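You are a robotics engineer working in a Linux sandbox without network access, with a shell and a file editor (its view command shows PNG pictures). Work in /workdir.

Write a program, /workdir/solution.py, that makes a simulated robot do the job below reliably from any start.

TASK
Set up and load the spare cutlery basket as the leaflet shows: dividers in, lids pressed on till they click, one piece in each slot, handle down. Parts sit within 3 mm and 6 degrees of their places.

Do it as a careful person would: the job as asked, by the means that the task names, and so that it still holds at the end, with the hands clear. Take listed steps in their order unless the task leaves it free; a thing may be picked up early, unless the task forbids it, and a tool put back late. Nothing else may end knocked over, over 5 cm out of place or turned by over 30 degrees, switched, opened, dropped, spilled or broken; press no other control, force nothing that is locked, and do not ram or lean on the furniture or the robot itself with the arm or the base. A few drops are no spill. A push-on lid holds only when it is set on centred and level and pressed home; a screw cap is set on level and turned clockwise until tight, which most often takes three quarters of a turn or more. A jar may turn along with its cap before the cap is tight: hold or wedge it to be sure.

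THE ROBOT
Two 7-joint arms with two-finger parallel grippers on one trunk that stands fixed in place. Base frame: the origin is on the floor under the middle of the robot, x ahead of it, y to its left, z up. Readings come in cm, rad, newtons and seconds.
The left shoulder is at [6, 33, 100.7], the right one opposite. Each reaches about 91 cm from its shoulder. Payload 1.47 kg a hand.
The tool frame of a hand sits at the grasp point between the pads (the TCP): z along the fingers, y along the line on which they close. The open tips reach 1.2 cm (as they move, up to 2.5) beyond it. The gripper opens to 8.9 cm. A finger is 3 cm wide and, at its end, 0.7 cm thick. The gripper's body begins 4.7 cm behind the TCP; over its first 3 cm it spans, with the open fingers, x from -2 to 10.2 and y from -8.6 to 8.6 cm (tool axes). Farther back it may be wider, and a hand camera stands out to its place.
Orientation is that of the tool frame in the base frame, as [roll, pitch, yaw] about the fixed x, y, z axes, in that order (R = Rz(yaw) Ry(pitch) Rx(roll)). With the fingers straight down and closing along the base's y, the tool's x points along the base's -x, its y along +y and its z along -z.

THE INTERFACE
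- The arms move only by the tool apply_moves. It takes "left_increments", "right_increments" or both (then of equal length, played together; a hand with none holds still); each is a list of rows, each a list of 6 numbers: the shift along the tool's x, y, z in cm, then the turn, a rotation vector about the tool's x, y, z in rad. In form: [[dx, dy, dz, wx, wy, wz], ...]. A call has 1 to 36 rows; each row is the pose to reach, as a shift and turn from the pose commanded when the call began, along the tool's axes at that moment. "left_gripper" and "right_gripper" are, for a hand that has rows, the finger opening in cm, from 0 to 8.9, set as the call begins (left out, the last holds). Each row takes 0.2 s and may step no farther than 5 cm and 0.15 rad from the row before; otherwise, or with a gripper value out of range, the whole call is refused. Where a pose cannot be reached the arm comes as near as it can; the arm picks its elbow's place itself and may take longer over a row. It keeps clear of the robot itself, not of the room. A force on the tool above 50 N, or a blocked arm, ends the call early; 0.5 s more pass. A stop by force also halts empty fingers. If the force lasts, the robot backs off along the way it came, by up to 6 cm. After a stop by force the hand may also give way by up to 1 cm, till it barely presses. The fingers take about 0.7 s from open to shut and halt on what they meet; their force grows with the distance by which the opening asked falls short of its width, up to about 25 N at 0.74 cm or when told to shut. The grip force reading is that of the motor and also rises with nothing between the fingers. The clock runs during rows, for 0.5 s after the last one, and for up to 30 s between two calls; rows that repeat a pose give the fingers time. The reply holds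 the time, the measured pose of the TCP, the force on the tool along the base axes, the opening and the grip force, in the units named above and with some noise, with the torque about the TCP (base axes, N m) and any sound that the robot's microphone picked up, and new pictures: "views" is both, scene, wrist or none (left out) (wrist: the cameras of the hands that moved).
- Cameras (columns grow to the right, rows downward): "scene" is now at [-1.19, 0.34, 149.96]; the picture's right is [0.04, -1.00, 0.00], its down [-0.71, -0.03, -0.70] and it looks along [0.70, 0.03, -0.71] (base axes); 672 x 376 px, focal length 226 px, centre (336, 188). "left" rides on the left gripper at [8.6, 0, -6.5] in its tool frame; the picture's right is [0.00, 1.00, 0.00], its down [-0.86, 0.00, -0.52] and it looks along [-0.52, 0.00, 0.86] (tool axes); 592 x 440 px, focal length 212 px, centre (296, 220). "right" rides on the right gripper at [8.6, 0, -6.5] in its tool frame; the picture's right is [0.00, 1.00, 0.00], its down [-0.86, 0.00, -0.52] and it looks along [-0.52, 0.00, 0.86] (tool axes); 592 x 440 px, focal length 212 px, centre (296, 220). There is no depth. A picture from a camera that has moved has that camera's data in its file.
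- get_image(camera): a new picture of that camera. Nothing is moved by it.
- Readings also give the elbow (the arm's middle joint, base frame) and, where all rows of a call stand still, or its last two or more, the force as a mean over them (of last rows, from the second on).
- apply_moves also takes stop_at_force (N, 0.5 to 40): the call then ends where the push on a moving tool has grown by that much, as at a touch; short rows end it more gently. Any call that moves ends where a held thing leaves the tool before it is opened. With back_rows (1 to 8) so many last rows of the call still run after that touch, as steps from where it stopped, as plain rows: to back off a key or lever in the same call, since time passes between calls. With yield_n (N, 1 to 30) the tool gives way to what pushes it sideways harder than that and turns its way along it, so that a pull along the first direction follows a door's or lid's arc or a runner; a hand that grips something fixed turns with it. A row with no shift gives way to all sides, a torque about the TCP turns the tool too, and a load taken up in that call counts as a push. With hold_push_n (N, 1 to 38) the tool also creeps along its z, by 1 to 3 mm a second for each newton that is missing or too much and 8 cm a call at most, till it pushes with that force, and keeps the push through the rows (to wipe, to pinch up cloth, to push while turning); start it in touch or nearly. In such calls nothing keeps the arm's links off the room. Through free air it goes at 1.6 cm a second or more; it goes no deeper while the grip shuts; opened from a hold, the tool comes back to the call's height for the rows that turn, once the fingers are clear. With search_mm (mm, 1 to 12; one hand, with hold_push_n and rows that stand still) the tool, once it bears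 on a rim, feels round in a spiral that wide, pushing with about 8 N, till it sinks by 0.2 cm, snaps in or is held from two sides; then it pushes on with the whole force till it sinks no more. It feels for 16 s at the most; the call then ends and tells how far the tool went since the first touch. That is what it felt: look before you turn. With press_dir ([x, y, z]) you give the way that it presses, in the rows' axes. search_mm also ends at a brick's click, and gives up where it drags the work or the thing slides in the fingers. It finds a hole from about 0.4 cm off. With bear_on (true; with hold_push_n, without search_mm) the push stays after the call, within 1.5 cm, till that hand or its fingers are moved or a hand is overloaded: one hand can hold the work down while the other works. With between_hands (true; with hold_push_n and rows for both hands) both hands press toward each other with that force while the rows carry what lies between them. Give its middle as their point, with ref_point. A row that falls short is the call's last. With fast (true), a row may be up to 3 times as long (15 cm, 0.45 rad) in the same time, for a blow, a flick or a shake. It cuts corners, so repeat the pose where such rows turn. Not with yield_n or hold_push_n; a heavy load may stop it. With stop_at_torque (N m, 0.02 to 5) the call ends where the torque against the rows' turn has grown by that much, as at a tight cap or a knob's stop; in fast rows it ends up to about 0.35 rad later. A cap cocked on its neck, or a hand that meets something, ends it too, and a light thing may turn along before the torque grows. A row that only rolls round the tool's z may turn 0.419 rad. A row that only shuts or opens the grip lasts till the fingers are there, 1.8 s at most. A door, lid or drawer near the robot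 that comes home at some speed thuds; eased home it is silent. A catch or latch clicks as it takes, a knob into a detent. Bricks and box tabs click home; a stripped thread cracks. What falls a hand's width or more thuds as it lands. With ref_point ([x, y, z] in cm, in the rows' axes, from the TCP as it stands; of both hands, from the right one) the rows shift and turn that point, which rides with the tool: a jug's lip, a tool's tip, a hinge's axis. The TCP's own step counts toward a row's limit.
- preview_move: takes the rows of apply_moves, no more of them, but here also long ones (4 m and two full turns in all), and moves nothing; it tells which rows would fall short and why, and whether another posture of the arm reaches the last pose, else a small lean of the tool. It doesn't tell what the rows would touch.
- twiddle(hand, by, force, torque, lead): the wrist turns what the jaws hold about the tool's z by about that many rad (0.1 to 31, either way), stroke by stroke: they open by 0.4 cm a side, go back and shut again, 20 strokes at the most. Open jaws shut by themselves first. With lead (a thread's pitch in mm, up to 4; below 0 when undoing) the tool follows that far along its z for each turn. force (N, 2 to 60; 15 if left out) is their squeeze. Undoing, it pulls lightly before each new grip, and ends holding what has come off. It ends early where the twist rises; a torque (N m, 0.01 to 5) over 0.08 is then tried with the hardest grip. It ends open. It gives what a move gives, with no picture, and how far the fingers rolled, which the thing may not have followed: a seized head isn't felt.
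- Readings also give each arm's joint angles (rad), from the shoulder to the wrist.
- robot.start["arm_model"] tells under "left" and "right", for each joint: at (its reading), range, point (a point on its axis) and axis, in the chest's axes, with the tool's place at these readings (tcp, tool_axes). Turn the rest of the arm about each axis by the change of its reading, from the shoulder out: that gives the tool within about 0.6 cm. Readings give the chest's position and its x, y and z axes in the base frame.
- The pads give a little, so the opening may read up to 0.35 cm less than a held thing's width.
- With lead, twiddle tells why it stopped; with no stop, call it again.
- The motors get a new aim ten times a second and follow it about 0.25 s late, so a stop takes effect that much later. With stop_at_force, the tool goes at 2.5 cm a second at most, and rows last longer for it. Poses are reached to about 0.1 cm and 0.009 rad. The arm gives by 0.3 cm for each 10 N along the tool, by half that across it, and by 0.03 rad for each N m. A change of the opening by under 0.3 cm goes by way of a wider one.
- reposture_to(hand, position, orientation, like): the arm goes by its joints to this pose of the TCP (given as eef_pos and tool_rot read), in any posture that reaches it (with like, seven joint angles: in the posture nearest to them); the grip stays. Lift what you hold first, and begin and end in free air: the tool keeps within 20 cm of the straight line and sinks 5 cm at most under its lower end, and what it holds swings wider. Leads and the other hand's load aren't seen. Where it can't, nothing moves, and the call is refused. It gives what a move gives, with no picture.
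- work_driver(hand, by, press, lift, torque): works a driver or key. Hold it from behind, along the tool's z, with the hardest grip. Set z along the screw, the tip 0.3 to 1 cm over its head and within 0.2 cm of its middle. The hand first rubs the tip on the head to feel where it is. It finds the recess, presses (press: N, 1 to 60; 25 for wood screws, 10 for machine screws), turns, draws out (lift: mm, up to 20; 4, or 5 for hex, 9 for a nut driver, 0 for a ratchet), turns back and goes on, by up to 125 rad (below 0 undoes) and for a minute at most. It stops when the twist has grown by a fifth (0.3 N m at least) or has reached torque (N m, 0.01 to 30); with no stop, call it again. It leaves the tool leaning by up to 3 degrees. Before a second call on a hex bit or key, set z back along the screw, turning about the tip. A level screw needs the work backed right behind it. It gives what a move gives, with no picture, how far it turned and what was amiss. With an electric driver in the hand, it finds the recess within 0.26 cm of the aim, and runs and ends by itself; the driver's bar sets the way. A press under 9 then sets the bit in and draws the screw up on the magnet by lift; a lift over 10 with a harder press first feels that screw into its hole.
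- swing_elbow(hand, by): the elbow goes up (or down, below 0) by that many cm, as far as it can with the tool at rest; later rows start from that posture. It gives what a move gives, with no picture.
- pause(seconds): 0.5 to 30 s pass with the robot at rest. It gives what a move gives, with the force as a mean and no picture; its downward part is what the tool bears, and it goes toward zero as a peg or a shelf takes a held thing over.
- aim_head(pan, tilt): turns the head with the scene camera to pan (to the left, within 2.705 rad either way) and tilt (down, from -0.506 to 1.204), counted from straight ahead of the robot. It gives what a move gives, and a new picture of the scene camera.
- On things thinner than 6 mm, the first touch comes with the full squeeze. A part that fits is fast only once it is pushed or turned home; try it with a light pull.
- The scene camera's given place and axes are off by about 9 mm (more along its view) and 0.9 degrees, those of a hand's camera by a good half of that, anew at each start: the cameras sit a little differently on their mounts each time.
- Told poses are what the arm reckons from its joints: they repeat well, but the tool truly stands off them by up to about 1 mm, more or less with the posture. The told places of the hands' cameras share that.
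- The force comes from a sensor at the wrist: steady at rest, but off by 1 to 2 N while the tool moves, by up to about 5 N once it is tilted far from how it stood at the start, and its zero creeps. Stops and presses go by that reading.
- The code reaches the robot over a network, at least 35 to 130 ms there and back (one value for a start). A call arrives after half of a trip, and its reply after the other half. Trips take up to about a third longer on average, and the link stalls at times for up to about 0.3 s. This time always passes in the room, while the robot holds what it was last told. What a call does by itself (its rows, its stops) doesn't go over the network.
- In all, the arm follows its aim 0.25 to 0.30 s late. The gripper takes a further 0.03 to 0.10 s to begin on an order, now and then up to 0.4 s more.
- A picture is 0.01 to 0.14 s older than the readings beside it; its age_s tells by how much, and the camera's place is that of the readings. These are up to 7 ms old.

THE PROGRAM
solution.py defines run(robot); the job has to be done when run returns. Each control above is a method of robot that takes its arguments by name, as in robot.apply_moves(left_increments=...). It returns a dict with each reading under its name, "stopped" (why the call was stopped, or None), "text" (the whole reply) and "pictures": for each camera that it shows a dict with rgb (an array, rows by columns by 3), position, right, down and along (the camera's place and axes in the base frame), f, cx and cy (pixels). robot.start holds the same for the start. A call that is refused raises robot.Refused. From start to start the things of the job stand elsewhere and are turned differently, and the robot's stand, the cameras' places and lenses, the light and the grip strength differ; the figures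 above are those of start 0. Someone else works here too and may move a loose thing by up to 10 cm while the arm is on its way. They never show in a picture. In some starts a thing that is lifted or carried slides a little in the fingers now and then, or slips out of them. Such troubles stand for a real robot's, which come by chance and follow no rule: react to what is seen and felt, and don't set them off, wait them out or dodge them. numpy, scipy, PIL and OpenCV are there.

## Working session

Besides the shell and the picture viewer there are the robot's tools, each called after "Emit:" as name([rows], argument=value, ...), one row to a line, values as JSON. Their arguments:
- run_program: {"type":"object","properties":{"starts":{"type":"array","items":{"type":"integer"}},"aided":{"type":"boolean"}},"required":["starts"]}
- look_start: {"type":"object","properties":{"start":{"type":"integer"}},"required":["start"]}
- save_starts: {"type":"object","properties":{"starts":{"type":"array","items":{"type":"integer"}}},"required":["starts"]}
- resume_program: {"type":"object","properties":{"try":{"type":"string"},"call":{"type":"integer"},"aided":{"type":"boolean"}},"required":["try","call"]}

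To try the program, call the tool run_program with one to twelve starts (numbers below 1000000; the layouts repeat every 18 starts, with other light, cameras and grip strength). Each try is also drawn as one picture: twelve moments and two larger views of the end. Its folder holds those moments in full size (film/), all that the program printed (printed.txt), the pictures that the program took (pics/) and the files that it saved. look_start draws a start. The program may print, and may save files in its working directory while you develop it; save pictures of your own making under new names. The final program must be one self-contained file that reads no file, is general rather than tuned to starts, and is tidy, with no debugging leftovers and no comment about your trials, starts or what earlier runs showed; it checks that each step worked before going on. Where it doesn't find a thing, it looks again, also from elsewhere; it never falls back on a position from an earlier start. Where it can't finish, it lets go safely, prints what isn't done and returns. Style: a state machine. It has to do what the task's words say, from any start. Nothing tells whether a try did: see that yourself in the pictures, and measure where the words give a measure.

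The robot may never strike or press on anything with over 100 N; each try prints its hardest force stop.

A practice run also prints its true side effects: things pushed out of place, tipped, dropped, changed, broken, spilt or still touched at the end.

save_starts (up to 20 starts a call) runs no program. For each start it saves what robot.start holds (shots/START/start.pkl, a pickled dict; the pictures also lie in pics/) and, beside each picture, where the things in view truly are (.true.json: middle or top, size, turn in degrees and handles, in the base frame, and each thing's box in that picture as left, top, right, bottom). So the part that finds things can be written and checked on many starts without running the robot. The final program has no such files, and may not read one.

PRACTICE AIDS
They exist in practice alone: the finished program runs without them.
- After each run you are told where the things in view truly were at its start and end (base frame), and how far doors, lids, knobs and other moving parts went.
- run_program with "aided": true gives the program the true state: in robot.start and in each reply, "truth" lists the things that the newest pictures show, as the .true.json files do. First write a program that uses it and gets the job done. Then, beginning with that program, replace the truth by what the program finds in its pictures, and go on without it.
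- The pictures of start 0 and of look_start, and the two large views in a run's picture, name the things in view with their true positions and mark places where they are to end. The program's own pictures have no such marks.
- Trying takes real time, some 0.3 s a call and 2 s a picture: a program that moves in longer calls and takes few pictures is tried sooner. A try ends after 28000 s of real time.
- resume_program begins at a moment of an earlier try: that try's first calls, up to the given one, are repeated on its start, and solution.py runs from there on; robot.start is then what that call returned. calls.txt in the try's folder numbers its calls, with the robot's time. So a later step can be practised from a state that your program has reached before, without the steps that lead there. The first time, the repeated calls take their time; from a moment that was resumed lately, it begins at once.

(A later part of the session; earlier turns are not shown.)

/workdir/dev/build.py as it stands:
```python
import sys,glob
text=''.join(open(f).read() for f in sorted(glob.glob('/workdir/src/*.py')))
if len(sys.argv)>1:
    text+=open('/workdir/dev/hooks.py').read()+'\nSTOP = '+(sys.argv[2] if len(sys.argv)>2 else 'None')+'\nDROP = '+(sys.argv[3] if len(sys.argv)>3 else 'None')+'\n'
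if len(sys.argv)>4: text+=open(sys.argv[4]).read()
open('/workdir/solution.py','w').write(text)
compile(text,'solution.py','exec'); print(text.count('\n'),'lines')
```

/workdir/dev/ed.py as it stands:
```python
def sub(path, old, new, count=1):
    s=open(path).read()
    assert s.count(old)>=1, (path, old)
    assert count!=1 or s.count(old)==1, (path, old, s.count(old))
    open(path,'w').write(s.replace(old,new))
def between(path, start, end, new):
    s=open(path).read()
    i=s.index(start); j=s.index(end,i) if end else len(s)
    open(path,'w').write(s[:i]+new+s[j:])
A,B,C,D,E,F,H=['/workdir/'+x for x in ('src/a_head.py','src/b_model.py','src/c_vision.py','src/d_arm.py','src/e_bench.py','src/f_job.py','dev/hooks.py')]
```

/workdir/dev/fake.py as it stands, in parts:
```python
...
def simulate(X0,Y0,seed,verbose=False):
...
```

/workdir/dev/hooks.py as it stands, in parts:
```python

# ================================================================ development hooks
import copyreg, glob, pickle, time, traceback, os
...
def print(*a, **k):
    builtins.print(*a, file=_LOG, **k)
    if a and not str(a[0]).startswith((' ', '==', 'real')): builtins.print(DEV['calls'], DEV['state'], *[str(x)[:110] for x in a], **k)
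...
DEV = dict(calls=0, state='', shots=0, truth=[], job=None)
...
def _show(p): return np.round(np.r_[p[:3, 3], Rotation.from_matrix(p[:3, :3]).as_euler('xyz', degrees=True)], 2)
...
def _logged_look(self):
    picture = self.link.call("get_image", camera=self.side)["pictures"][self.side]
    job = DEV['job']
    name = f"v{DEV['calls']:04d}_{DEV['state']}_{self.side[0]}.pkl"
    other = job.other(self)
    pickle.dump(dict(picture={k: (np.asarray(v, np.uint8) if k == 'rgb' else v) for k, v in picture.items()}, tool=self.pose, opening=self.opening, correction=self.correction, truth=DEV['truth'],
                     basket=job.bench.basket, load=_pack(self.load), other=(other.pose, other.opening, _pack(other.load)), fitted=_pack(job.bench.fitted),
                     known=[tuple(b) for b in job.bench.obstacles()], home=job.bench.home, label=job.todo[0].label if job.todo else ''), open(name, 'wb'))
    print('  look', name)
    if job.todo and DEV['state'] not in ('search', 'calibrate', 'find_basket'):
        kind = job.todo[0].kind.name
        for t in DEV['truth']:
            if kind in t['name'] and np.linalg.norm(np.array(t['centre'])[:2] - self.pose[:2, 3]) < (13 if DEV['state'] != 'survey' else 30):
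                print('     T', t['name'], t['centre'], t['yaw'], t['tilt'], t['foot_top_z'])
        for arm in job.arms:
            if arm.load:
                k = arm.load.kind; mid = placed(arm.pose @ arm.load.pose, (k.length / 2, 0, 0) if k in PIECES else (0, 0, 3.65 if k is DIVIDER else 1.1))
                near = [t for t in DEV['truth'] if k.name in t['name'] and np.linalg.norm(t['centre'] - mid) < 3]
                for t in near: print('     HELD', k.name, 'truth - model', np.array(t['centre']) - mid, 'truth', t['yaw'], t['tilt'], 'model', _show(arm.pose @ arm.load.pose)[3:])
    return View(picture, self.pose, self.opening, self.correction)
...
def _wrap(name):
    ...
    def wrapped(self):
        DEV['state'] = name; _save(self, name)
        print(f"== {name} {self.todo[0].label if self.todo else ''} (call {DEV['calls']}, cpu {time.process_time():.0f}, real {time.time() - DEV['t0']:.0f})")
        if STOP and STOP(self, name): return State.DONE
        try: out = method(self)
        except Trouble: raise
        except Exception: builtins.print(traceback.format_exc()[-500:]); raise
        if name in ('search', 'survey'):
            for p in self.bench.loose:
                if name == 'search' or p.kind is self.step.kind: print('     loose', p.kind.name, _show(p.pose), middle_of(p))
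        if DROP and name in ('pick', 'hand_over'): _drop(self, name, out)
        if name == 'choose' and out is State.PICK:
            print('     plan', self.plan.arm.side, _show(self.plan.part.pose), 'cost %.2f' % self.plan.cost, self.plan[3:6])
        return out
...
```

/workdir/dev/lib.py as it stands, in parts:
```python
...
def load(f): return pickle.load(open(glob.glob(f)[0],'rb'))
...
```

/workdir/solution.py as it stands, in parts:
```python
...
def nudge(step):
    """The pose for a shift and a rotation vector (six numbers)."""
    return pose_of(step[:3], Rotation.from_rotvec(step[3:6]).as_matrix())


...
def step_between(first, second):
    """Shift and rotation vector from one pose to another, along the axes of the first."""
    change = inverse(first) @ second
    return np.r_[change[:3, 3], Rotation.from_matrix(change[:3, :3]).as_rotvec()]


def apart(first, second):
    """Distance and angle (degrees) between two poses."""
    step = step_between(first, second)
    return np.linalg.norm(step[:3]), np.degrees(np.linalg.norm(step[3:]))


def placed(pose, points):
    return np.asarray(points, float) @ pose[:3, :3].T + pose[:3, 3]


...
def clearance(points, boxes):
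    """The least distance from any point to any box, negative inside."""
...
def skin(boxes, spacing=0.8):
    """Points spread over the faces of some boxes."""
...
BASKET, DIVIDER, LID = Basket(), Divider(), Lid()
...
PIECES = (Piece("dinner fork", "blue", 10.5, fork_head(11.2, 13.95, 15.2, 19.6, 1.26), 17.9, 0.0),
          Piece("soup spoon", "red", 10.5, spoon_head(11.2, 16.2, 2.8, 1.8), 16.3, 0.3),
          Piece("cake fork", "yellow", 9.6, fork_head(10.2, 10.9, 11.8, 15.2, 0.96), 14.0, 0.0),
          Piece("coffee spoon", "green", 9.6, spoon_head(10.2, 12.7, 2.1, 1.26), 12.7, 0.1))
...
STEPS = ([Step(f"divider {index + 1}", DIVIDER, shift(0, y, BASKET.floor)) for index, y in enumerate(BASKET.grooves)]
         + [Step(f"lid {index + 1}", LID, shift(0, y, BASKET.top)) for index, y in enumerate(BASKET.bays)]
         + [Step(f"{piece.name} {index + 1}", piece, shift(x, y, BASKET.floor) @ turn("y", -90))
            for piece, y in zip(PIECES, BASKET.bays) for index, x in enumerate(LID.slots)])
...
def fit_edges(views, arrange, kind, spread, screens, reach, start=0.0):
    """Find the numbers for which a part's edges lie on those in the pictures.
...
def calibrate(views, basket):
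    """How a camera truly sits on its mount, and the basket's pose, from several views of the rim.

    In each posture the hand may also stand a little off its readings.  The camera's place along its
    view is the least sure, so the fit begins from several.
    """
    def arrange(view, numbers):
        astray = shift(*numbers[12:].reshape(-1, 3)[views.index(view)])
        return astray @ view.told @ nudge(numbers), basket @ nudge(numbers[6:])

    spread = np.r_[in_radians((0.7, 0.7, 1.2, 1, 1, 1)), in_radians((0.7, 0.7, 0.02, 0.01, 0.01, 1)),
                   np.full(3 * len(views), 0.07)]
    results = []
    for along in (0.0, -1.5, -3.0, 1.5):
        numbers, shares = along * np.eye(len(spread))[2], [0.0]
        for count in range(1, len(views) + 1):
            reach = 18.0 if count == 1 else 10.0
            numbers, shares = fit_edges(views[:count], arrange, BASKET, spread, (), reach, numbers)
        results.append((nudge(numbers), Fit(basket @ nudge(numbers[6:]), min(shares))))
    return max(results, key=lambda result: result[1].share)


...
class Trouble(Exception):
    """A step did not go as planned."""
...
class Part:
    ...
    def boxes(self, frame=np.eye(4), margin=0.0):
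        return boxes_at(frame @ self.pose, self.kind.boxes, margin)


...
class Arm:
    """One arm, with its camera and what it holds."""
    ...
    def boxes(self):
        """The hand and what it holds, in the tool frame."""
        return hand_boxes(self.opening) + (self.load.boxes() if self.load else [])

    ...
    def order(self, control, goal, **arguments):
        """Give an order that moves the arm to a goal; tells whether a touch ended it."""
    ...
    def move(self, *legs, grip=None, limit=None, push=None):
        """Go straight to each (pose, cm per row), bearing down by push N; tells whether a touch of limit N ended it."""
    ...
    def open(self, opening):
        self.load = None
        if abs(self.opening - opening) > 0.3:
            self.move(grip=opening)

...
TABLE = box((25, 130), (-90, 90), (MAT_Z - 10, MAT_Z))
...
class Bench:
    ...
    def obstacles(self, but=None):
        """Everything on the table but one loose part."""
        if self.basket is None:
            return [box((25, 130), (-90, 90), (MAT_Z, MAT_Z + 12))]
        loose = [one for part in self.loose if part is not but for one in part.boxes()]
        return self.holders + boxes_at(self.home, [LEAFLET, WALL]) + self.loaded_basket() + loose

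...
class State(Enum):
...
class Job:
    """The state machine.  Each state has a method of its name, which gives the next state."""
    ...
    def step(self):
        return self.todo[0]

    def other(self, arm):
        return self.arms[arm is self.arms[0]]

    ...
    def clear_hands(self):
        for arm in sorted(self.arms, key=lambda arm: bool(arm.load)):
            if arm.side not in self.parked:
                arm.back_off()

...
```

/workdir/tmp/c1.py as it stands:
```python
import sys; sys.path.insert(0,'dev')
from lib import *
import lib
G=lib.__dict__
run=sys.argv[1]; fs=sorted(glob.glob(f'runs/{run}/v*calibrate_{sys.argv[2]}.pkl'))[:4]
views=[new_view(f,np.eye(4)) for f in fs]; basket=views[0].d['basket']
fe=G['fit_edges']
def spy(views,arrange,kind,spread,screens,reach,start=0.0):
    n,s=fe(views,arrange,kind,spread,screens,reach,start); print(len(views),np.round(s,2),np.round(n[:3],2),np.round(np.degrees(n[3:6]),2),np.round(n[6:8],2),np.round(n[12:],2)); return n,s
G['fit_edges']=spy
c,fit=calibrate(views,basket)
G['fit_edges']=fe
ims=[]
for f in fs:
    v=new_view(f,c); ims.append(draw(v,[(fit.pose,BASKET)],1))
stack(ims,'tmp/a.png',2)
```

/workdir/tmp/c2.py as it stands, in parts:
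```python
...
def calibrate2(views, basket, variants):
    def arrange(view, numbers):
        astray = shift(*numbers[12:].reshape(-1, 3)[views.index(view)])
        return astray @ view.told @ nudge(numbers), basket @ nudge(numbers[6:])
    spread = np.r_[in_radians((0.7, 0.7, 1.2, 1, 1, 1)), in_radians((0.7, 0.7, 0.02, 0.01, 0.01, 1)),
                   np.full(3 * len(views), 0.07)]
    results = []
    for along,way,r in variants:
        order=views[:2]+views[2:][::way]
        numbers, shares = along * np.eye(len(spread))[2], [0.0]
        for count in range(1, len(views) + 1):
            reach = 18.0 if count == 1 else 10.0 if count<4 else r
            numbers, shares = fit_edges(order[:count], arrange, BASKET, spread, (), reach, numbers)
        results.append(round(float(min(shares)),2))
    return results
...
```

```bash
cd /workdir && export OMP_NUM_THREADS=1 && cat > tmp/e33.py <<'EOF'
import sys; sys.path.insert(0,'dev')
from ed import *
sub(C,'''    view is the least sure, so the fit begins from several.
''','''    view is the least sure, so the fit begins from several, and takes the views up in either order.
''')
sub(C,'''    for along in (0.0, -1.5, -3.0, 1.5):
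''','''    for along, order in product((0.0, -1.5, -3.0, 1.5), (views, views[:2] + views[:1:-1])):
''')
sub(C,'''fit_edges(views[:count], arrange, BASKET''','''fit_edges(order[:count], arrange, BASKET''')
EOF
python3 tmp/e33.py; python3 tmp/c1.py 021_start82 r | tail -4 | cut -c1-90
cat > dev/x_drops.py <<'EOF'

# Made-up slips of cutlery at random moments; a step that fails is skipped.
_order, _close, _finish = Arm.order, Arm.close, Job.finish
def _close2(self, *a):
    _close(self, *a); DEV['since'] = 0
def _order2(self, control, goal, **a):
    job = DEV['job']; rng = DEV.setdefault('rng', np.random.default_rng(DEV['seed']))
    if (self.load and self.load.kind in PIECES and not DEV.get('busy') and apart(self.pose, goal)[0] > 2 and not job.other(self).load
            and DEV['state'] in ('pick', 'hand_over', 'insert_piece') and 'stop_at_force' not in a and DEV.get('last') != job.step.label):
        DEV['since'] += 1
        if rng.random() < (0.10 if DEV['since'] <= 2 else 0.04):
            DEV['busy'] = True; DEV['last'] = job.step.label
            try:
                p = self.pose; step = step_between(p, goal); f = rng.uniform(0.1, 0.6); pts = skin(self.boxes(), 1.5); obs = [TABLE] + job.bench.obstacles()
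                way = [p @ nudge(step * g) for g in (f / 2, f, min(f + 0.25, 1))]
                free = DEV['state'] == 'pick' or min(clearance(placed(w, pts), obs) for w in way) > 1
                if free: self.move((way[1], 3))
                print('     DROP', DEV['state'], DEV['since'], free, _show(self.pose @ self.load.pose))
                self.load = None
                self.move(*[(way[2], 3)] * bool(free), grip=min(self.opening + 1.5, 8))
            finally: DEV['busy'] = False
            raise Trouble('made-up slip')
    return _order(self, control, goal, **a)
def _finish2(self):
    if self.todo and self.step.kind in PIECES and not any(arm.load for arm in self.arms):
        print('GAVE UP', self.todo.pop(0).label); self.troubles, self.tried, self.searches = [], [], 0
        with suppress(Trouble): self.clear_hands()
        return State.CHOOSE
    return _finish(self)
Arm.order, Arm.close, Job.finish = _order2, _close2, _finish2
EOF
python3 - <<'EOF'
import sys; sys.path.insert(0,'/workdir/dev')
from ed import *
sub(H,'''            for p in self.bench.loose:
                if name == 'search' ''','''            for t in DEV.get('all', {}).values():
                if name == 'search' and self.troubles and self.step.kind.name in t['name']: print('     TT', t['name'], t['centre'], t['yaw'], t['tilt'], t['foot_top_z'])
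            DEV['all'] = {}
            for p in self.bench.loose:
                if name == 'search' ''')
sub(H,'''    print('  look', name)
''','''    print('  look', name)
    if DEV['state'] == 'search': DEV.setdefault('all', {}).update({str(t['centre']): t for t in DEV['truth']})
''')
EOF
python3 dev/build.py dev None None dev/x_drops.py && mkdir -p tmp/t && cd tmp/t && cat > chk.py <<'EOF'
# run the dev build with its drop hook against the kinematic stand-in
import sys; sys.path.insert(0,'/workdir/dev')
import lib, fake
G=lib.__dict__
src=open('/workdir/solution.py').read(); exec(src[src.index('# ======'):],G)
from lib import *
G['STEPS']=[s for s in STEPS if s.label.startswith(('lid 2','lid 3','soup','cake'))]
G['DEV'].update(t0=0,seed=int(sys.argv[1]))
init=Job.__init__
def i2(s,r): init(s,r); G['DEV']['job']=s
Job.__init__=i2
fake.simulate(53,-0.5,1)
EOF
python3 chk.py 1 2>&1 | tail -5; grep -c . log.txt; grep DROP log.txt
```

```text
1 [0.99] [ 0.06 -0.12 -0.03] [-0.29 -0.21 -0.05] [-0.12  0.06] [ 0. -0.  0.  0.  0.  0.  0
2 [1.   0.98] [ 0.25  0.7  -0.03] [ 0.03 -0.04  0.13] [-0.81 -0.2 ] [-0.    0.01 -0.01  0.
3 [1.   0.98 0.95] [ 0.29  0.54 -0.06] [-0.05 -0.11  0.69] [-0.69 -0.19] [-0.03  0.07 -0.0
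4 [1.   0.98 0.95 0.88] [ 0.33  0.51 -0.07] [-0.08 -0.13  0.82] [-0.68 -0.24] [-0.04  0.06
2225 lines
(53, -0.5, 1) t 226 calls 91 cpu 14 worst 0.3 l0(3.1) r0(3.1) l1(3.6) l0(0.4) !! soup spoon 1 HAND_OVER: made-up slip
125
     DROP hand_over 3 True [  46.85    4.72   94.62 -177.03  -19.99  -76.73]
```

Emit:
run_program(starts=[200,201,202,203,204,205,206,207,208,209], aided=true)

```text
start 200: the program ran to its end; ended at 2737 s after 1360 calls; force stops 0; side effects: cb dinner fork2 on the floor; picture: runs/022_start200/film.png
truly, at the start (base frame, cm): basket divider middle [48.0, 9.7, 78.4], turned -90.0 degrees; basket divider middle [48.0, 4.5, 78.4], turned -90.0 degrees; basket divider middle [48.0, -0.7, 78.4], turned -90.0 degrees; dinner fork middle [63.3, 46.0, 76.2], turned -90.0 degrees; dinner fork middle [63.3, 41.6, 76.2], turned -90.0 degrees; dinner fork middle [63.3, 37.2, 76.2], turned -90.0 degrees; soup spoon middle [63.0, 32.4, 76.1], turned -90.0 degrees; soup spoon middle [63.0, 27.3, 76.1], turned -90.0 degrees; soup spoon middle [63.0, 22.2, 76.1], turned -90.0 degrees; cake fork middle [61.1, -13.8, 76.2], turned -90.0 degrees; cake fork middle [61.1, -18.2, 76.2], turned -90.0 degrees; cake fork middle [61.1, -22.6, 76.2], turned -90.0 degrees; coffee spoon middle [60.9, -27.1, 76.2], turned -90.0 degrees; coffee spoon middle [60.9, -31.5, 76.2], turned -90.0 degrees; coffee spoon middle [60.9, -35.9, 76.2], turned -90.0 degrees; slotted lid middle [45.1, 49.3, 75.9], turned 159.0 degrees
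truly, at the end (base frame, cm): basket divider middle [64.5, 8.2, 78.8], turned -90.0 degrees; basket divider middle [64.5, 2.2, 78.8], turned -90.0 degrees; basket divider middle [64.6, -3.7, 78.8], turned -90.0 degrees; dinner fork middle [44.3, 6.8, 75.2], turned 84.0 degrees; dinner fork middle [67.6, 11.4, 85.0], turned -89.0 degrees; dinner fork middle [28.3, 6.5, 3.2], turned 119.0 degrees; soup spoon middle [67.9, 5.2, 84.7], turned -90.0 degrees; soup spoon middle [59.7, 26.9, 76.3], turned -64.0 degrees; soup spoon middle [63.0, 22.2, 76.1], turned -90.0 degrees; cake fork middle [67.8, -0.7, 82.8], turned -90.0 degrees; cake fork middle [64.4, -0.7, 82.8], turned -90.0 degrees; cake fork middle [61.1, -0.7, 82.8], turned -90.0 degrees; coffee spoon middle [67.9, -6.7, 82.6], turned -90.0 degrees; coffee spoon middle [64.5, -6.8, 82.6], turned -88.0 degrees; coffee spoon middle [61.2, -6.7, 82.6], turned -90.0 degrees; slotted lid middle [64.4, 11.2, 83.7], turned 91.0 degrees
147 pick lid 3: the fingers did not get hold of the lid
238 insert_piece dinner fork 1: made-up slip
316 insert_piece dinner fork 2: made-up slip
370 choose dinner fork 2: no loose dinner fork is to be seen
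408 choose dinner fork 2: no loose dinner fork is to be seen
446 choose dinner fork 2: no loose dinner fork is to be seen
484 choose dinner fork 2: no loose dinner fork is to be seen
522 choose dinner fork 2: no loose dinner fork is to be seen
560 choose dinner fork 2: no loose dinner fork is to be seen
586 choose GAVE UP dinner fork 2
642 choose dinner fork 3: no loose dinner fork is to be seen
680 choose dinner fork 3: no loose dinner fork is to be seen
718 choose dinner fork 3: no loose dinner fork is to be seen
756 choose dinner fork 3: no loose dinner fork is to be seen
794 choose dinner fork 3: no loose dinner fork is to be seen
832 choose GAVE UP dinner fork 3
841 pick soup spoon 1: made-up slip
899 hand_over soup spoon 2: made-up slip
933 choose soup spoon 2: no loose soup spoon is to be seen
950 choose soup spoon 2: no loose soup spoon is to be seen
966 choose soup spoon 2: no loose soup spoon is to be seen
982 choose soup spoon 2: no loose soup spoon is to be seen
999 choose soup spoon 2: no loose soup spoon is to be seen
1015 choose soup spoon 2: no loose soup spoon is to be seen
1031 choose soup spoon 2: no loose soup spoon is to be seen
1031 recover GAVE UP soup spoon 2
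1055 choose soup spoon 3: no loose soup spoon is to be seen
1069 choose soup spoon 3: no loose soup spoon is to be seen
1083 choose soup spoon 3: no loose soup spoon is to be seen
1097 choose soup spoon 3: no loose soup spoon is to be seen
1112 choose soup spoon 3: no loose soup spoon is to be seen
1126 choose soup spoon 3: no loose soup spoon is to be seen
1140 choose soup spoon 3: no loose soup spoon is to be seen
1155 choose soup spoon 3: no loose soup spoon is to be seen
1155 recover GAVE UP soup spoon 3
1359 finish The basket is set up and loaded.

start 201: the program ran to its end; ended at 1387 s after 712 calls; force stops 0; side effects: none; picture: runs/022_start201/film.png
truly, at the start (base frame, cm): basket divider middle [48.0, -5.3, 78.4], turned -90.0 degrees; basket divider middle [48.0, -10.5, 78.4], turned -90.0 degrees; basket divider middle [48.0, -15.7, 78.4], turned -90.0 degrees; dinner fork middle [63.3, 31.0, 76.2], turned -90.0 degrees; dinner fork middle [63.3, 26.6, 76.2], turned -90.0 degrees; dinner fork middle [63.3, 22.2, 76.2], turned -90.0 degrees; soup spoon middle [63.0, 17.4, 76.1], turned -90.0 degrees; soup spoon middle [63.0, 12.3, 76.1], turned -90.0 degrees; soup spoon middle [63.0, 7.2, 76.1], turned -90.0 degrees; cake fork middle [61.1, -28.8, 76.2], turned -90.0 degrees; cake fork middle [61.1, -33.2, 76.2], turned -90.0 degrees; cake fork middle [61.1, -37.6, 76.2], turned -90.0 degrees; coffee spoon middle [60.9, -42.1, 76.2], turned -90.0 degrees; coffee spoon middle [60.9, -46.5, 76.2], turned -90.0 degrees; coffee spoon middle [60.9, -50.9, 76.2], turned -90.0 degrees; slotted lid middle [45.5, 25.0, 75.9], turned 3.0 degrees
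truly, at the end (base frame, cm): basket divider middle [64.5, -6.5, 78.8], turned -90.0 degrees; basket divider middle [64.4, -12.4, 78.8], turned -90.0 degrees; basket divider middle [64.4, -18.5, 78.8], turned -90.0 degrees; dinner fork middle [67.6, -3.4, 85.0], turned -90.0 degrees; dinner fork middle [64.4, -3.4, 85.0], turned -90.0 degrees; dinner fork middle [61.1, -3.4, 85.0], turned -90.0 degrees; soup spoon middle [67.9, -9.4, 84.7], turned -90.0 degrees; soup spoon middle [61.2, -9.4, 84.7], turned -94.0 degrees; soup spoon middle [64.6, -9.4, 84.7], turned -89.0 degrees; cake fork middle [67.6, -15.6, 82.8], turned -90.0 degrees; cake fork middle [64.4, -15.5, 82.8], turned -90.0 degrees; cake fork middle [61.1, -15.5, 82.8], turned -94.0 degrees; coffee spoon middle [67.8, -21.4, 82.6], turned -91.0 degrees; coffee spoon middle [64.5, -21.4, 82.6], turned -90.0 degrees; coffee spoon middle [61.2, -21.4, 82.6], turned -90.0 degrees; slotted lid middle [64.4, -3.5, 83.7], turned -90.0 degrees
162 press_lid lid 3: the left arm was stopped: stopped in row 3 (left hand): the held thing left the tool; the commanded pos
276 pick dinner fork 3: made-up slip
338 hand_over soup spoon 1: made-up slip
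402 hand_over soup spoon 2: made-up slip
709 finish The basket is set up and loaded.

start 202: the program ran to its end; ended at 1916 s after 1015 calls; force stops 0; side effects: none; picture: runs/022_start202/film.png
truly, at the start (base frame, cm): basket divider middle [63.0, -0.3, 78.4], turned -90.0 degrees; basket divider middle [63.0, -5.5, 78.4], turned -90.0 degrees; basket divider middle [63.0, -10.7, 78.4], turned -90.0 degrees; dinner fork middle [78.3, 36.0, 76.2], turned -90.0 degrees; dinner fork middle [78.3, 31.6, 76.2], turned -90.0 degrees; dinner fork middle [78.3, 27.2, 76.2], turned -90.0 degrees; soup spoon middle [78.0, 22.4, 76.1], turned -90.0 degrees; soup spoon middle [78.0, 17.3, 76.1], turned -90.0 degrees; soup spoon middle [78.0, 12.2, 76.1], turned -90.0 degrees; cake fork middle [76.1, -23.8, 76.2], turned -90.0 degrees; cake fork middle [76.1, -28.2, 76.2], turned -90.0 degrees; cake fork middle [76.1, -32.6, 76.2], turned -90.0 degrees; coffee spoon middle [75.9, -37.1, 76.2], turned -90.0 degrees; coffee spoon middle [75.9, -41.5, 76.2], turned -90.0 degrees; coffee spoon middle [75.9, -45.9, 76.2], turned -90.0 degrees; slotted lid middle [61.9, 37.8, 75.9], turned 161.0 degrees
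truly, at the end (base frame, cm): dinner fork middle [82.1, 2.1, 85.0], turned -89.0 degrees; dinner fork middle [75.6, 1.8, 85.0], turned -89.0 degrees; dinner fork middle [78.9, 2.0, 85.0], turned -89.0 degrees; soup spoon middle [82.6, -4.0, 84.7], turned -89.0 degrees; soup spoon middle [79.2, -4.1, 84.7], turned -89.0 degrees; soup spoon middle [75.9, -4.1, 84.7], turned -89.0 degrees; cake fork middle [75.8, -10.1, 82.8], turned 90.0 degrees; coffee spoon middle [82.8, -16.0, 82.6], turned -89.0 degrees; coffee spoon middle [79.4, -16.1, 82.6], turned -88.0 degrees; coffee spoon middle [69.4, -10.1, 75.3], turned -8.0 degrees; slotted lid middle [78.9, 1.9, 83.7], turned 91.0 degrees; slotted lid middle [79.1, -4.1, 83.7], turned 91.0 degrees; slotted lid middle [79.2, -10.1, 83.7], turned 91.0 degrees; slotted lid middle [79.4, -16.0, 83.8], turned -89.0 degrees
52 insert_divider divider 1: the divider is not seen in its grooves
135 press_lid lid 1: the left arm was stopped: stopped in row 3 (left hand): the held thing left the tool; the commanded pos
276 insert_piece dinner fork 2: made-up slip
345 insert_piece dinner fork 3: made-up slip
404 pick soup spoon 1: made-up slip
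460 pick soup spoon 2: made-up slip
520 pick soup spoon 3: made-up slip
593 pick cake fork 1: made-up slip
692 hand_over cake fork 3: made-up slip
781 pick coffee spoon 1: made-up slip
913 insert_piece coffee spoon 3: made-up slip
927 drag coffee spoon 3: there is no way to reach a coffee spoon
941 drag coffee spoon 3: there is no way to reach a coffee spoon
955 drag coffee spoon 3: there is no way to reach a coffee spoon
970 drag coffee spoon 3: there is no way to reach a coffee spoon
984 drag coffee spoon 3: there is no way to reach a coffee spoon
998 drag coffee spoon 3: there is no way to reach a coffee spoon
1013 drag coffee spoon 3: there is no way to reach a coffee spoon
1013 recover GAVE UP coffee spoon 3
1014 finish The basket is set up and loaded.

start 203: the program ran to its end; ended at 1752 s after 851 calls; force stops 0; side effects: none; picture: runs/022_start203/film.png
truly, at the start (base frame, cm): basket divider middle [48.0, 9.7, 78.4], turned -90.0 degrees; basket divider middle [48.0, 4.5, 78.4], turned -90.0 degrees; basket divider middle [48.0, -0.7, 78.4], turned -90.0 degrees; dinner fork middle [63.3, 46.0, 76.2], turned -90.0 degrees; dinner fork middle [63.3, 41.6, 76.2], turned -90.0 degrees; dinner fork middle [63.3, 37.2, 76.2], turned -90.0 degrees; soup spoon middle [63.0, 32.4, 76.1], turned -90.0 degrees; soup spoon middle [63.0, 27.3, 76.1], turned -90.0 degrees; soup spoon middle [63.0, 22.2, 76.1], turned -90.0 degrees; cake fork middle [61.1, -13.8, 76.2], turned -90.0 degrees; cake fork middle [61.1, -18.2, 76.2], turned -90.0 degrees; cake fork middle [61.1, -22.6, 76.2], turned -90.0 degrees; coffee spoon middle [60.9, -27.1, 76.2], turned -90.0 degrees; coffee spoon middle [60.9, -31.5, 76.2], turned -90.0 degrees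; coffee spoon middle [60.9, -35.9, 76.2], turned -90.0 degrees; slotted lid middle [43.2, 48.1, 75.9], turned 180.0 degrees
truly, at the end (base frame, cm): basket divider middle [64.4, 8.5, 78.8], turned -90.0 degrees; basket divider middle [64.3, 2.5, 78.8], turned -90.0 degrees; basket divider middle [64.4, -3.4, 78.8], turned -90.0 degrees; dinner fork middle [67.7, 11.5, 85.0], turned -91.0 degrees; dinner fork middle [61.0, 11.6, 85.0], turned 90.0 degrees; dinner fork middle [64.3, 11.7, 85.0], turned -90.0 degrees; soup spoon middle [67.9, 5.6, 84.7], turned -90.0 degrees; soup spoon middle [64.6, 5.6, 84.7], turned -90.0 degrees; soup spoon middle [61.2, 5.6, 84.7], turned -90.0 degrees; cake fork middle [67.6, -0.4, 82.8], turned -90.0 degrees; cake fork middle [64.3, -0.4, 82.8], turned -88.0 degrees; cake fork middle [61.0, -0.4, 82.8], turned -90.0 degrees; coffee spoon middle [67.7, -6.3, 82.6], turned -91.0 degrees; coffee spoon middle [64.4, -6.4, 82.6], turned -90.0 degrees; coffee spoon middle [61.1, -6.4, 82.6], turned -90.0 degrees; slotted lid middle [64.4, 11.6, 83.8], turned -90.0 degrees
288 insert_piece dinner fork 2: made-up slip
350 hand_over dinner fork 3: made-up slip
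606 pick coffee spoon 1: made-up slip
701 hand_over coffee spoon 3: made-up slip
849 finish The basket is set up and loaded.

start 204: the program ran to its end; ended at 1859 s after 949 calls; force stops 0; side effects: none; picture: runs/022_start204/film.png
truly, at the start (base frame, cm): basket divider middle [43.0, -0.3, 78.4], turned -90.0 degrees; basket divider middle [43.0, -5.5, 78.4], turned -90.0 degrees; basket divider middle [43.0, -10.7, 78.4], turned -90.0 degrees; dinner fork middle [58.3, 36.0, 76.2], turned -90.0 degrees; dinner fork middle [58.3, 31.6, 76.2], turned -90.0 degrees; dinner fork middle [58.3, 27.2, 76.2], turned -90.0 degrees; soup spoon middle [58.0, 22.4, 76.1], turned -90.0 degrees; soup spoon middle [58.0, 17.3, 76.1], turned -90.0 degrees; soup spoon middle [58.0, 12.2, 76.1], turned -90.0 degrees; cake fork middle [56.1, -23.8, 76.2], turned -90.0 degrees; cake fork middle [56.1, -28.2, 76.2], turned -90.0 degrees; cake fork middle [56.1, -32.6, 76.2], turned -90.0 degrees; coffee spoon middle [55.9, -37.1, 76.2], turned -90.0 degrees; coffee spoon middle [55.9, -41.5, 76.2], turned -90.0 degrees; coffee spoon middle [55.9, -45.9, 76.2], turned -90.0 degrees; slotted lid middle [42.8, 36.3, 75.9], turned 12.0 degrees
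truly, at the end (base frame, cm): dinner fork middle [62.5, 1.7, 85.0], turned -90.0 degrees; dinner fork middle [56.0, 1.7, 85.0], turned -90.0 degrees; dinner fork middle [59.2, 1.7, 85.0], turned -90.0 degrees; soup spoon middle [62.9, -4.3, 84.7], turned -90.0 degrees; soup spoon middle [56.1, -4.3, 84.7], turned -90.0 degrees; soup spoon middle [59.6, -4.4, 84.7], turned -90.0 degrees; cake fork middle [62.6, -10.3, 82.8], turned 90.0 degrees; cake fork middle [59.4, -10.4, 82.8], turned -92.0 degrees; cake fork middle [56.1, -10.4, 82.8], turned -91.0 degrees; coffee spoon middle [52.0, -38.5, 76.2], turned 124.0 degrees; coffee spoon middle [56.0, -41.6, 76.2], turned -86.0 degrees; coffee spoon middle [62.7, -16.3, 82.6], turned -89.0 degrees; slotted lid middle [59.3, 1.6, 83.7], turned -90.0 degrees; slotted lid middle [59.3, -4.4, 83.7], turned -90.0 degrees; slotted lid middle [59.3, -10.4, 83.7], turned -90.0 degrees; slotted lid middle [59.4, -16.4, 83.7], turned -90.0 degrees
237 insert_piece dinner fork 2: made-up slip
381 insert_piece soup spoon 2: made-up slip
487 insert_piece cake fork 1: made-up slip
607 hand_over coffee spoon 1: made-up slip
695 choose coffee spoon 2: no loose coffee spoon is to be seen
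711 choose coffee spoon 2: no loose coffee spoon is to be seen
727 choose coffee spoon 2: no loose coffee spoon is to be seen
741 choose coffee spoon 2: no loose coffee spoon is to be seen
758 choose coffee spoon 2: no loose coffee spoon is to be seen
774 choose coffee spoon 2: no loose coffee spoon is to be seen
788 choose coffee spoon 2: no loose coffee spoon is to be seen
805 choose coffee spoon 2: no loose coffee spoon is to be seen
805 recover GAVE UP coffee spoon 2
830 choose coffee spoon 3: no loose coffee spoon is to be seen
847 choose coffee spoon 3: no loose coffee spoon is to be seen
864 choose coffee spoon 3: no loose coffee spoon is to be seen
879 choose coffee spoon 3: no loose coffee spoon is to be seen
897 choose coffee spoon 3: no loose coffee spoon is to be seen
914 choose coffee spoon 3: no loose coffee spoon is to be seen
929 choose coffee spoon 3: no loose coffee spoon is to be seen
947 choose coffee spoon 3: no loose coffee spoon is to be seen
947 recover GAVE UP coffee spoon 3
948 finish The basket is set up and loaded.

start 205: the program ran to its end; ended at 1749 s after 898 calls; force stops 0; side effects: none; picture: runs/022_start205/film.png
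truly, at the start (base frame, cm): basket divider middle [53.0, -0.3, 78.4], turned -90.0 degrees; basket divider middle [53.0, -5.5, 78.4], turned -90.0 degrees; basket divider middle [53.0, -10.7, 78.4], turned -90.0 degrees; dinner fork middle [68.3, 36.0, 76.2], turned -90.0 degrees; dinner fork middle [68.3, 31.6, 76.2], turned -90.0 degrees; dinner fork middle [68.3, 27.2, 76.2], turned -90.0 degrees; soup spoon middle [68.0, 22.4, 76.1], turned -90.0 degrees; soup spoon middle [68.0, 17.3, 76.1], turned -90.0 degrees; soup spoon middle [68.0, 12.2, 76.1], turned -90.0 degrees; cake fork middle [66.1, -23.8, 76.2], turned -90.0 degrees; cake fork middle [66.1, -28.2, 76.2], turned -90.0 degrees; cake fork middle [66.1, -32.6, 76.2], turned -90.0 degrees; coffee spoon middle [65.9, -37.1, 76.2], turned -90.0 degrees; coffee spoon middle [65.9, -41.5, 76.2], turned -90.0 degrees; coffee spoon middle [65.9, -45.9, 76.2], turned -90.0 degrees; slotted lid middle [62.9, 48.4, 75.1], turned -127.0 degrees
truly, at the end (base frame, cm): basket divider middle [69.4, -1.4, 78.8], turned -90.0 degrees; dinner fork middle [66.1, 1.6, 85.0], turned -90.0 degrees; dinner fork middle [72.6, 1.7, 85.0], turned -90.0 degrees; dinner fork middle [69.4, 1.6, 85.0], turned -90.0 degrees; soup spoon middle [72.8, -4.3, 84.7], turned -90.0 degrees; soup spoon middle [66.2, -4.4, 84.7], turned -91.0 degrees; soup spoon middle [69.6, -4.3, 84.7], turned -90.0 degrees; cake fork middle [72.6, -10.4, 82.8], turned -89.0 degrees; cake fork middle [69.5, -10.4, 82.8], turned -90.0 degrees; cake fork middle [66.1, -10.3, 82.8], turned -90.0 degrees; coffee spoon middle [72.8, -16.3, 82.6], turned -90.0 degrees; coffee spoon middle [69.5, -16.5, 82.6], turned -90.0 degrees; coffee spoon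 middle [66.2, -16.3, 82.6], turned -90.0 degrees; slotted lid middle [69.4, 1.6, 83.8], turned -90.0 degrees; slotted lid middle [69.4, -4.4, 83.7], turned -90.0 degrees; slotted lid middle [69.4, -10.4, 83.7], turned -90.0 degrees
210 insert_piece dinner fork 1: made-up slip
273 pick dinner fork 2: made-up slip
371 pick soup spoon 1: made-up slip
430 hand_over soup spoon 2: made-up slip
599 insert_piece cake fork 3: made-up slip
691 hand_over coffee spoon 2: made-up slip
752 hand_over coffee spoon 2: reposture_to was refused: it found no way there; nothing moved
810 insert_piece coffee spoon 3: made-up slip
897 finish The basket is set up and loaded.

start 206: the program ran to its end; ended at 1710 s after 903 calls; force stops 0; side effects: none; picture: runs/022_start206/film.png
truly, at the start (base frame, cm): basket divider middle [48.0, -10.3, 78.4], turned -90.0 degrees; basket divider middle [48.0, -15.5, 78.4], turned -90.0 degrees; basket divider middle [48.0, -20.7, 78.4], turned -90.0 degrees; dinner fork middle [63.3, 26.0, 76.2], turned -90.0 degrees; dinner fork middle [63.3, 21.6, 76.2], turned -90.0 degrees; dinner fork middle [63.3, 17.2, 76.2], turned -90.0 degrees; soup spoon middle [63.0, 12.4, 76.1], turned -90.0 degrees; soup spoon middle [63.0, 7.3, 76.1], turned -90.0 degrees; soup spoon middle [63.0, 2.2, 76.1], turned -90.0 degrees; cake fork middle [61.1, -33.8, 76.2], turned -90.0 degrees; cake fork middle [61.1, -38.2, 76.2], turned -90.0 degrees; cake fork middle [61.1, -42.6, 76.2], turned -90.0 degrees; coffee spoon middle [60.9, -47.1, 76.2], turned -90.0 degrees; coffee spoon middle [60.9, -51.5, 76.2], turned -90.0 degrees; coffee spoon middle [60.9, -55.9, 76.2], turned -90.0 degrees; slotted lid middle [48.3, 28.3, 75.9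], turned 174.0 degrees
truly, at the end (base frame, cm): basket divider middle [64.4, -11.2, 78.8], turned -90.0 degrees; basket divider middle [64.4, -17.2, 78.8], turned -90.0 degrees; basket divider middle [64.5, -23.2, 78.8], turned -90.0 degrees; dinner fork middle [67.6, -8.2, 85.0], turned -90.0 degrees; dinner fork middle [64.4, -8.1, 85.0], turned -90.0 degrees; dinner fork middle [61.0, -8.2, 85.0], turned -90.0 degrees; soup spoon middle [67.8, -14.2, 84.7], turned -90.0 degrees; soup spoon middle [64.6, -14.2, 84.7], turned -90.0 degrees; soup spoon middle [61.2, -14.3, 84.7], turned -90.0 degrees; cake fork middle [67.6, -20.3, 82.8], turned 90.0 degrees; cake fork middle [64.3, -20.3, 82.8], turned 90.0 degrees; cake fork middle [61.0, -20.1, 82.8], turned -90.0 degrees; coffee spoon middle [67.8, -26.2, 82.6], turned -90.0 degrees; coffee spoon middle [64.4, -26.1, 82.6], turned -90.0 degrees; coffee spoon middle [61.1, -26.2, 82.6], turned -89.0 degrees; slotted lid middle [64.4, -8.2, 83.7], turned 90.0 degrees
385 insert_piece soup spoon 3: made-up slip
465 insert_piece cake fork 1: made-up slip
543 insert_piece cake fork 2: made-up slip
622 insert_piece cake fork 3: made-up slip
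646 pick cake fork 3: the fingers met something above the cake fork
730 pick coffee spoon 1: made-up slip
787 pick coffee spoon 2: made-up slip
902 finish The basket is set up and loaded.

start 207: the program ran to its end; ended at 1526 s after 800 calls; force stops 0; side effects: none; picture: runs/022_start207/film.png
truly, at the start (base frame, cm): basket divider middle [58.0, 4.7, 78.4], turned -90.0 degrees; basket divider middle [58.0, -0.5, 78.4], turned -90.0 degrees; basket divider middle [58.0, -5.7, 78.4], turned -90.0 degrees; dinner fork middle [73.3, 41.0, 76.2], turned -90.0 degrees; dinner fork middle [73.3, 36.6, 76.2], turned -90.0 degrees; dinner fork middle [73.3, 32.2, 76.2], turned -90.0 degrees; soup spoon middle [73.0, 27.4, 76.1], turned -90.0 degrees; soup spoon middle [73.0, 22.3, 76.1], turned -90.0 degrees; soup spoon middle [73.0, 17.2, 76.1], turned -90.0 degrees; cake fork middle [71.1, -18.8, 76.2], turned -90.0 degrees; cake fork middle [71.1, -23.2, 76.2], turned -90.0 degrees; cake fork middle [71.1, -27.6, 76.2], turned -90.0 degrees; coffee spoon middle [70.9, -32.1, 76.2], turned -90.0 degrees; coffee spoon middle [70.9, -36.5, 76.2], turned -90.0 degrees; coffee spoon middle [70.9, -40.9, 76.2], turned -90.0 degrees; slotted lid middle [54.6, 43.3, 75.9], turned 130.0 degrees
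truly, at the end (base frame, cm): basket divider middle [74.4, 3.5, 78.8], turned -90.0 degrees; dinner fork middle [71.0, 6.6, 85.0], turned 90.0 degrees; dinner fork middle [77.6, 6.6, 85.0], turned -90.0 degrees; dinner fork middle [74.3, 6.6, 85.0], turned -90.0 degrees; soup spoon middle [77.8, 0.4, 84.7], turned -90.0 degrees; soup spoon middle [74.6, 0.5, 84.7], turned -89.0 degrees; soup spoon middle [71.2, 0.5, 84.7], turned -90.0 degrees; cake fork middle [71.2, -5.5, 82.8], turned -89.0 degrees; coffee spoon middle [63.7, -4.8, 75.8], turned -81.0 degrees; coffee spoon middle [77.7, -11.4, 82.6], turned -90.0 degrees; coffee spoon middle [74.5, -11.4, 82.6], turned -90.0 degrees; slotted lid middle [74.4, 6.5, 83.7], turned 90.0 degrees; slotted lid middle [74.4, 0.5, 83.7], turned 90.0 degrees; slotted lid middle [74.4, -5.5, 83.8], turned 90.0 degrees; slotted lid middle [74.4, -11.5, 83.7], turned -90.0 degrees
193 hand_over dinner fork 1: made-up slip
315 pick soup spoon 1: made-up slip
406 pick soup spoon 3: made-up slip
601 insert_piece coffee spoon 1: made-up slip
695 drag coffee spoon 3: there is no way to take a coffee spoon
712 drag coffee spoon 3: there is no way to take a coffee spoon
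726 drag coffee spoon 3: there is no way to take a coffee spoon
740 drag coffee spoon 3: there is no way to reach a coffee spoon
755 drag coffee spoon 3: there is no way to take a coffee spoon
769 drag coffee spoon 3: there is no way to take a coffee spoon
783 drag coffee spoon 3: there is no way to take a coffee spoon
798 drag coffee spoon 3: there is no way to take a coffee spoon
798 recover GAVE UP coffee spoon 3
799 finish The basket is set up and loaded.

start 208: the program ran to its end; ended at 1915 s after 983 calls; force stops 0; side effects: none; picture: runs/022_start208/film.png
truly, at the start (base frame, cm): basket divider middle [48.0, -5.3, 78.4], turned -90.0 degrees; basket divider middle [48.0, -10.5, 78.4], turned -90.0 degrees; basket divider middle [48.0, -15.7, 78.4], turned -90.0 degrees; dinner fork middle [63.3, 31.0, 76.2], turned -90.0 degrees; dinner fork middle [63.3, 26.6, 76.2], turned -90.0 degrees; dinner fork middle [63.3, 22.2, 76.2], turned -90.0 degrees; soup spoon middle [63.0, 17.4, 76.1], turned -90.0 degrees; soup spoon middle [63.0, 12.3, 76.1], turned -90.0 degrees; soup spoon middle [63.0, 7.2, 76.1], turned -90.0 degrees; cake fork middle [61.1, -28.8, 76.2], turned -90.0 degrees; cake fork middle [61.1, -33.2, 76.2], turned -90.0 degrees; cake fork middle [61.1, -37.6, 76.2], turned -90.0 degrees; coffee spoon middle [60.9, -42.1, 76.2], turned -90.0 degrees; coffee spoon middle [60.9, -46.5, 76.2], turned -90.0 degrees; coffee spoon middle [60.9, -50.9, 76.2], turned -90.0 degrees; slotted lid middle [45.5, 25.0, 75.9], turned 3.0 degrees
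truly, at the end (base frame, cm): basket divider middle [64.4, -6.3, 78.8], turned -91.0 degrees; basket divider middle [64.3, -12.3, 78.8], turned -91.0 degrees; basket divider middle [64.3, -18.3, 78.8], turned -91.0 degrees; dinner fork middle [61.0, -3.2, 85.0], turned -90.0 degrees; dinner fork middle [67.6, -3.3, 85.0], turned -91.0 degrees; dinner fork middle [64.4, -3.2, 85.0], turned -91.0 degrees; soup spoon middle [67.7, -9.3, 84.7], turned -90.0 degrees; soup spoon middle [64.4, -9.3, 84.7], turned -91.0 degrees; soup spoon middle [15.1, -16.4, 4.9], turned -70.0 degrees; cake fork middle [67.6, -15.3, 82.8], turned -91.0 degrees; cake fork middle [64.2, -15.3, 82.8], turned -91.0 degrees; cake fork middle [61.0, -15.2, 82.8], turned -91.0 degrees; coffee spoon middle [67.5, -21.3, 82.6], turned -91.0 degrees; coffee spoon middle [64.2, -21.2, 82.6], turned -91.0 degrees; coffee spoon middle [60.9, -21.2, 82.6], turned -90.0 degrees; slotted lid middle [64.3, -3.3, 83.7], turned -91.0 degrees
209 insert_piece dinner fork 1: made-up slip
294 pick dinner fork 3: the fingers did not get hold of the dinner fork
340 pick dinner fork 3: the fingers met something above the dinner fork
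374 hand_over dinner fork 3: the dinner fork does not sit in the fingers as it should
386 pick dinner fork 3: the dinner fork is not where it was
535 insert_piece soup spoon 3: made-up slip
563 choose soup spoon 3: no loose soup spoon is to be seen
577 choose soup spoon 3: no loose soup spoon is to be seen
591 choose soup spoon 3: no loose soup spoon is to be seen
603 choose soup spoon 3: no loose soup spoon is to be seen
618 choose soup spoon 3: no loose soup spoon is to be seen
632 choose soup spoon 3: no loose soup spoon is to be seen
644 choose soup spoon 3: no loose soup spoon is to be seen
644 recover GAVE UP soup spoon 3
723 pick cake fork 3: made-up slip
803 insert_piece coffee spoon 1: made-up slip
980 finish The basket is set up and loaded.

start 209: the program ran to its end; ended at 1735 s after 868 calls; force stops 0; side effects: none; picture: runs/022_start209/film.png
truly, at the start (base frame, cm): basket divider middle [48.0, -5.3, 78.4], turned -90.0 degrees; basket divider middle [48.0, -10.5, 78.4], turned -90.0 degrees; basket divider middle [48.0, -15.7, 78.4], turned -90.0 degrees; dinner fork middle [63.3, 31.0, 76.2], turned -90.0 degrees; dinner fork middle [63.3, 26.6, 76.2], turned -90.0 degrees; dinner fork middle [63.3, 22.2, 76.2], turned -90.0 degrees; soup spoon middle [63.0, 17.4, 76.1], turned -90.0 degrees; soup spoon middle [63.0, 12.3, 76.1], turned -90.0 degrees; soup spoon middle [63.0, 7.2, 76.1], turned -90.0 degrees; cake fork middle [61.1, -28.8, 76.2], turned -90.0 degrees; cake fork middle [61.1, -33.2, 76.2], turned -90.0 degrees; cake fork middle [61.1, -37.6, 76.2], turned -90.0 degrees; coffee spoon middle [60.9, -42.1, 76.2], turned -90.0 degrees; coffee spoon middle [60.9, -46.5, 76.2], turned -90.0 degrees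; coffee spoon middle [60.9, -50.9, 76.2], turned -90.0 degrees; slotted lid middle [44.2, 27.2, 75.9], turned 47.0 degrees
truly, at the end (base frame, cm): basket divider middle [64.4, -6.6, 78.8], turned -89.0 degrees; basket divider middle [64.5, -12.5, 78.8], turned -90.0 degrees; basket divider middle [64.5, -18.5, 78.8], turned -90.0 degrees; dinner fork middle [67.6, -3.5, 85.0], turned -90.0 degrees; dinner fork middle [64.4, -3.5, 85.0], turned -90.0 degrees; dinner fork middle [61.1, -3.5, 85.0], turned -89.0 degrees; soup spoon middle [67.8, -9.5, 84.7], turned -90.0 degrees; soup spoon middle [42.7, -19.5, 75.4], turned -52.0 degrees; soup spoon middle [64.6, -9.5, 84.7], turned -89.0 degrees; cake fork middle [67.8, -15.6, 82.8], turned -90.0 degrees; cake fork middle [64.5, -15.6, 82.8], turned -90.0 degrees; cake fork middle [61.1, -15.5, 82.8], turned -90.0 degrees; coffee spoon middle [67.9, -21.5, 82.6], turned -90.0 degrees; coffee spoon middle [64.6, -21.5, 82.6], turned -88.0 degrees; coffee spoon middle [61.3, -21.5, 82.6], turned -89.0 degrees; slotted lid middle [64.4, -3.6, 83.8], turned -90.0 degrees
162 press_lid lid 3: the left arm was stopped: stopped in row 3 (left hand): the held thing left the tool; the commanded pos
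364 insert_piece soup spoon 2: made-up slip
435 insert_piece soup spoon 3: made-up slip
561 choose GAVE UP soup spoon 3
739 insert_piece coffee spoon 2: made-up slip
811 hand_over coffee spoon 3: made-up slip
865 finish The basket is set up and loaded.
```

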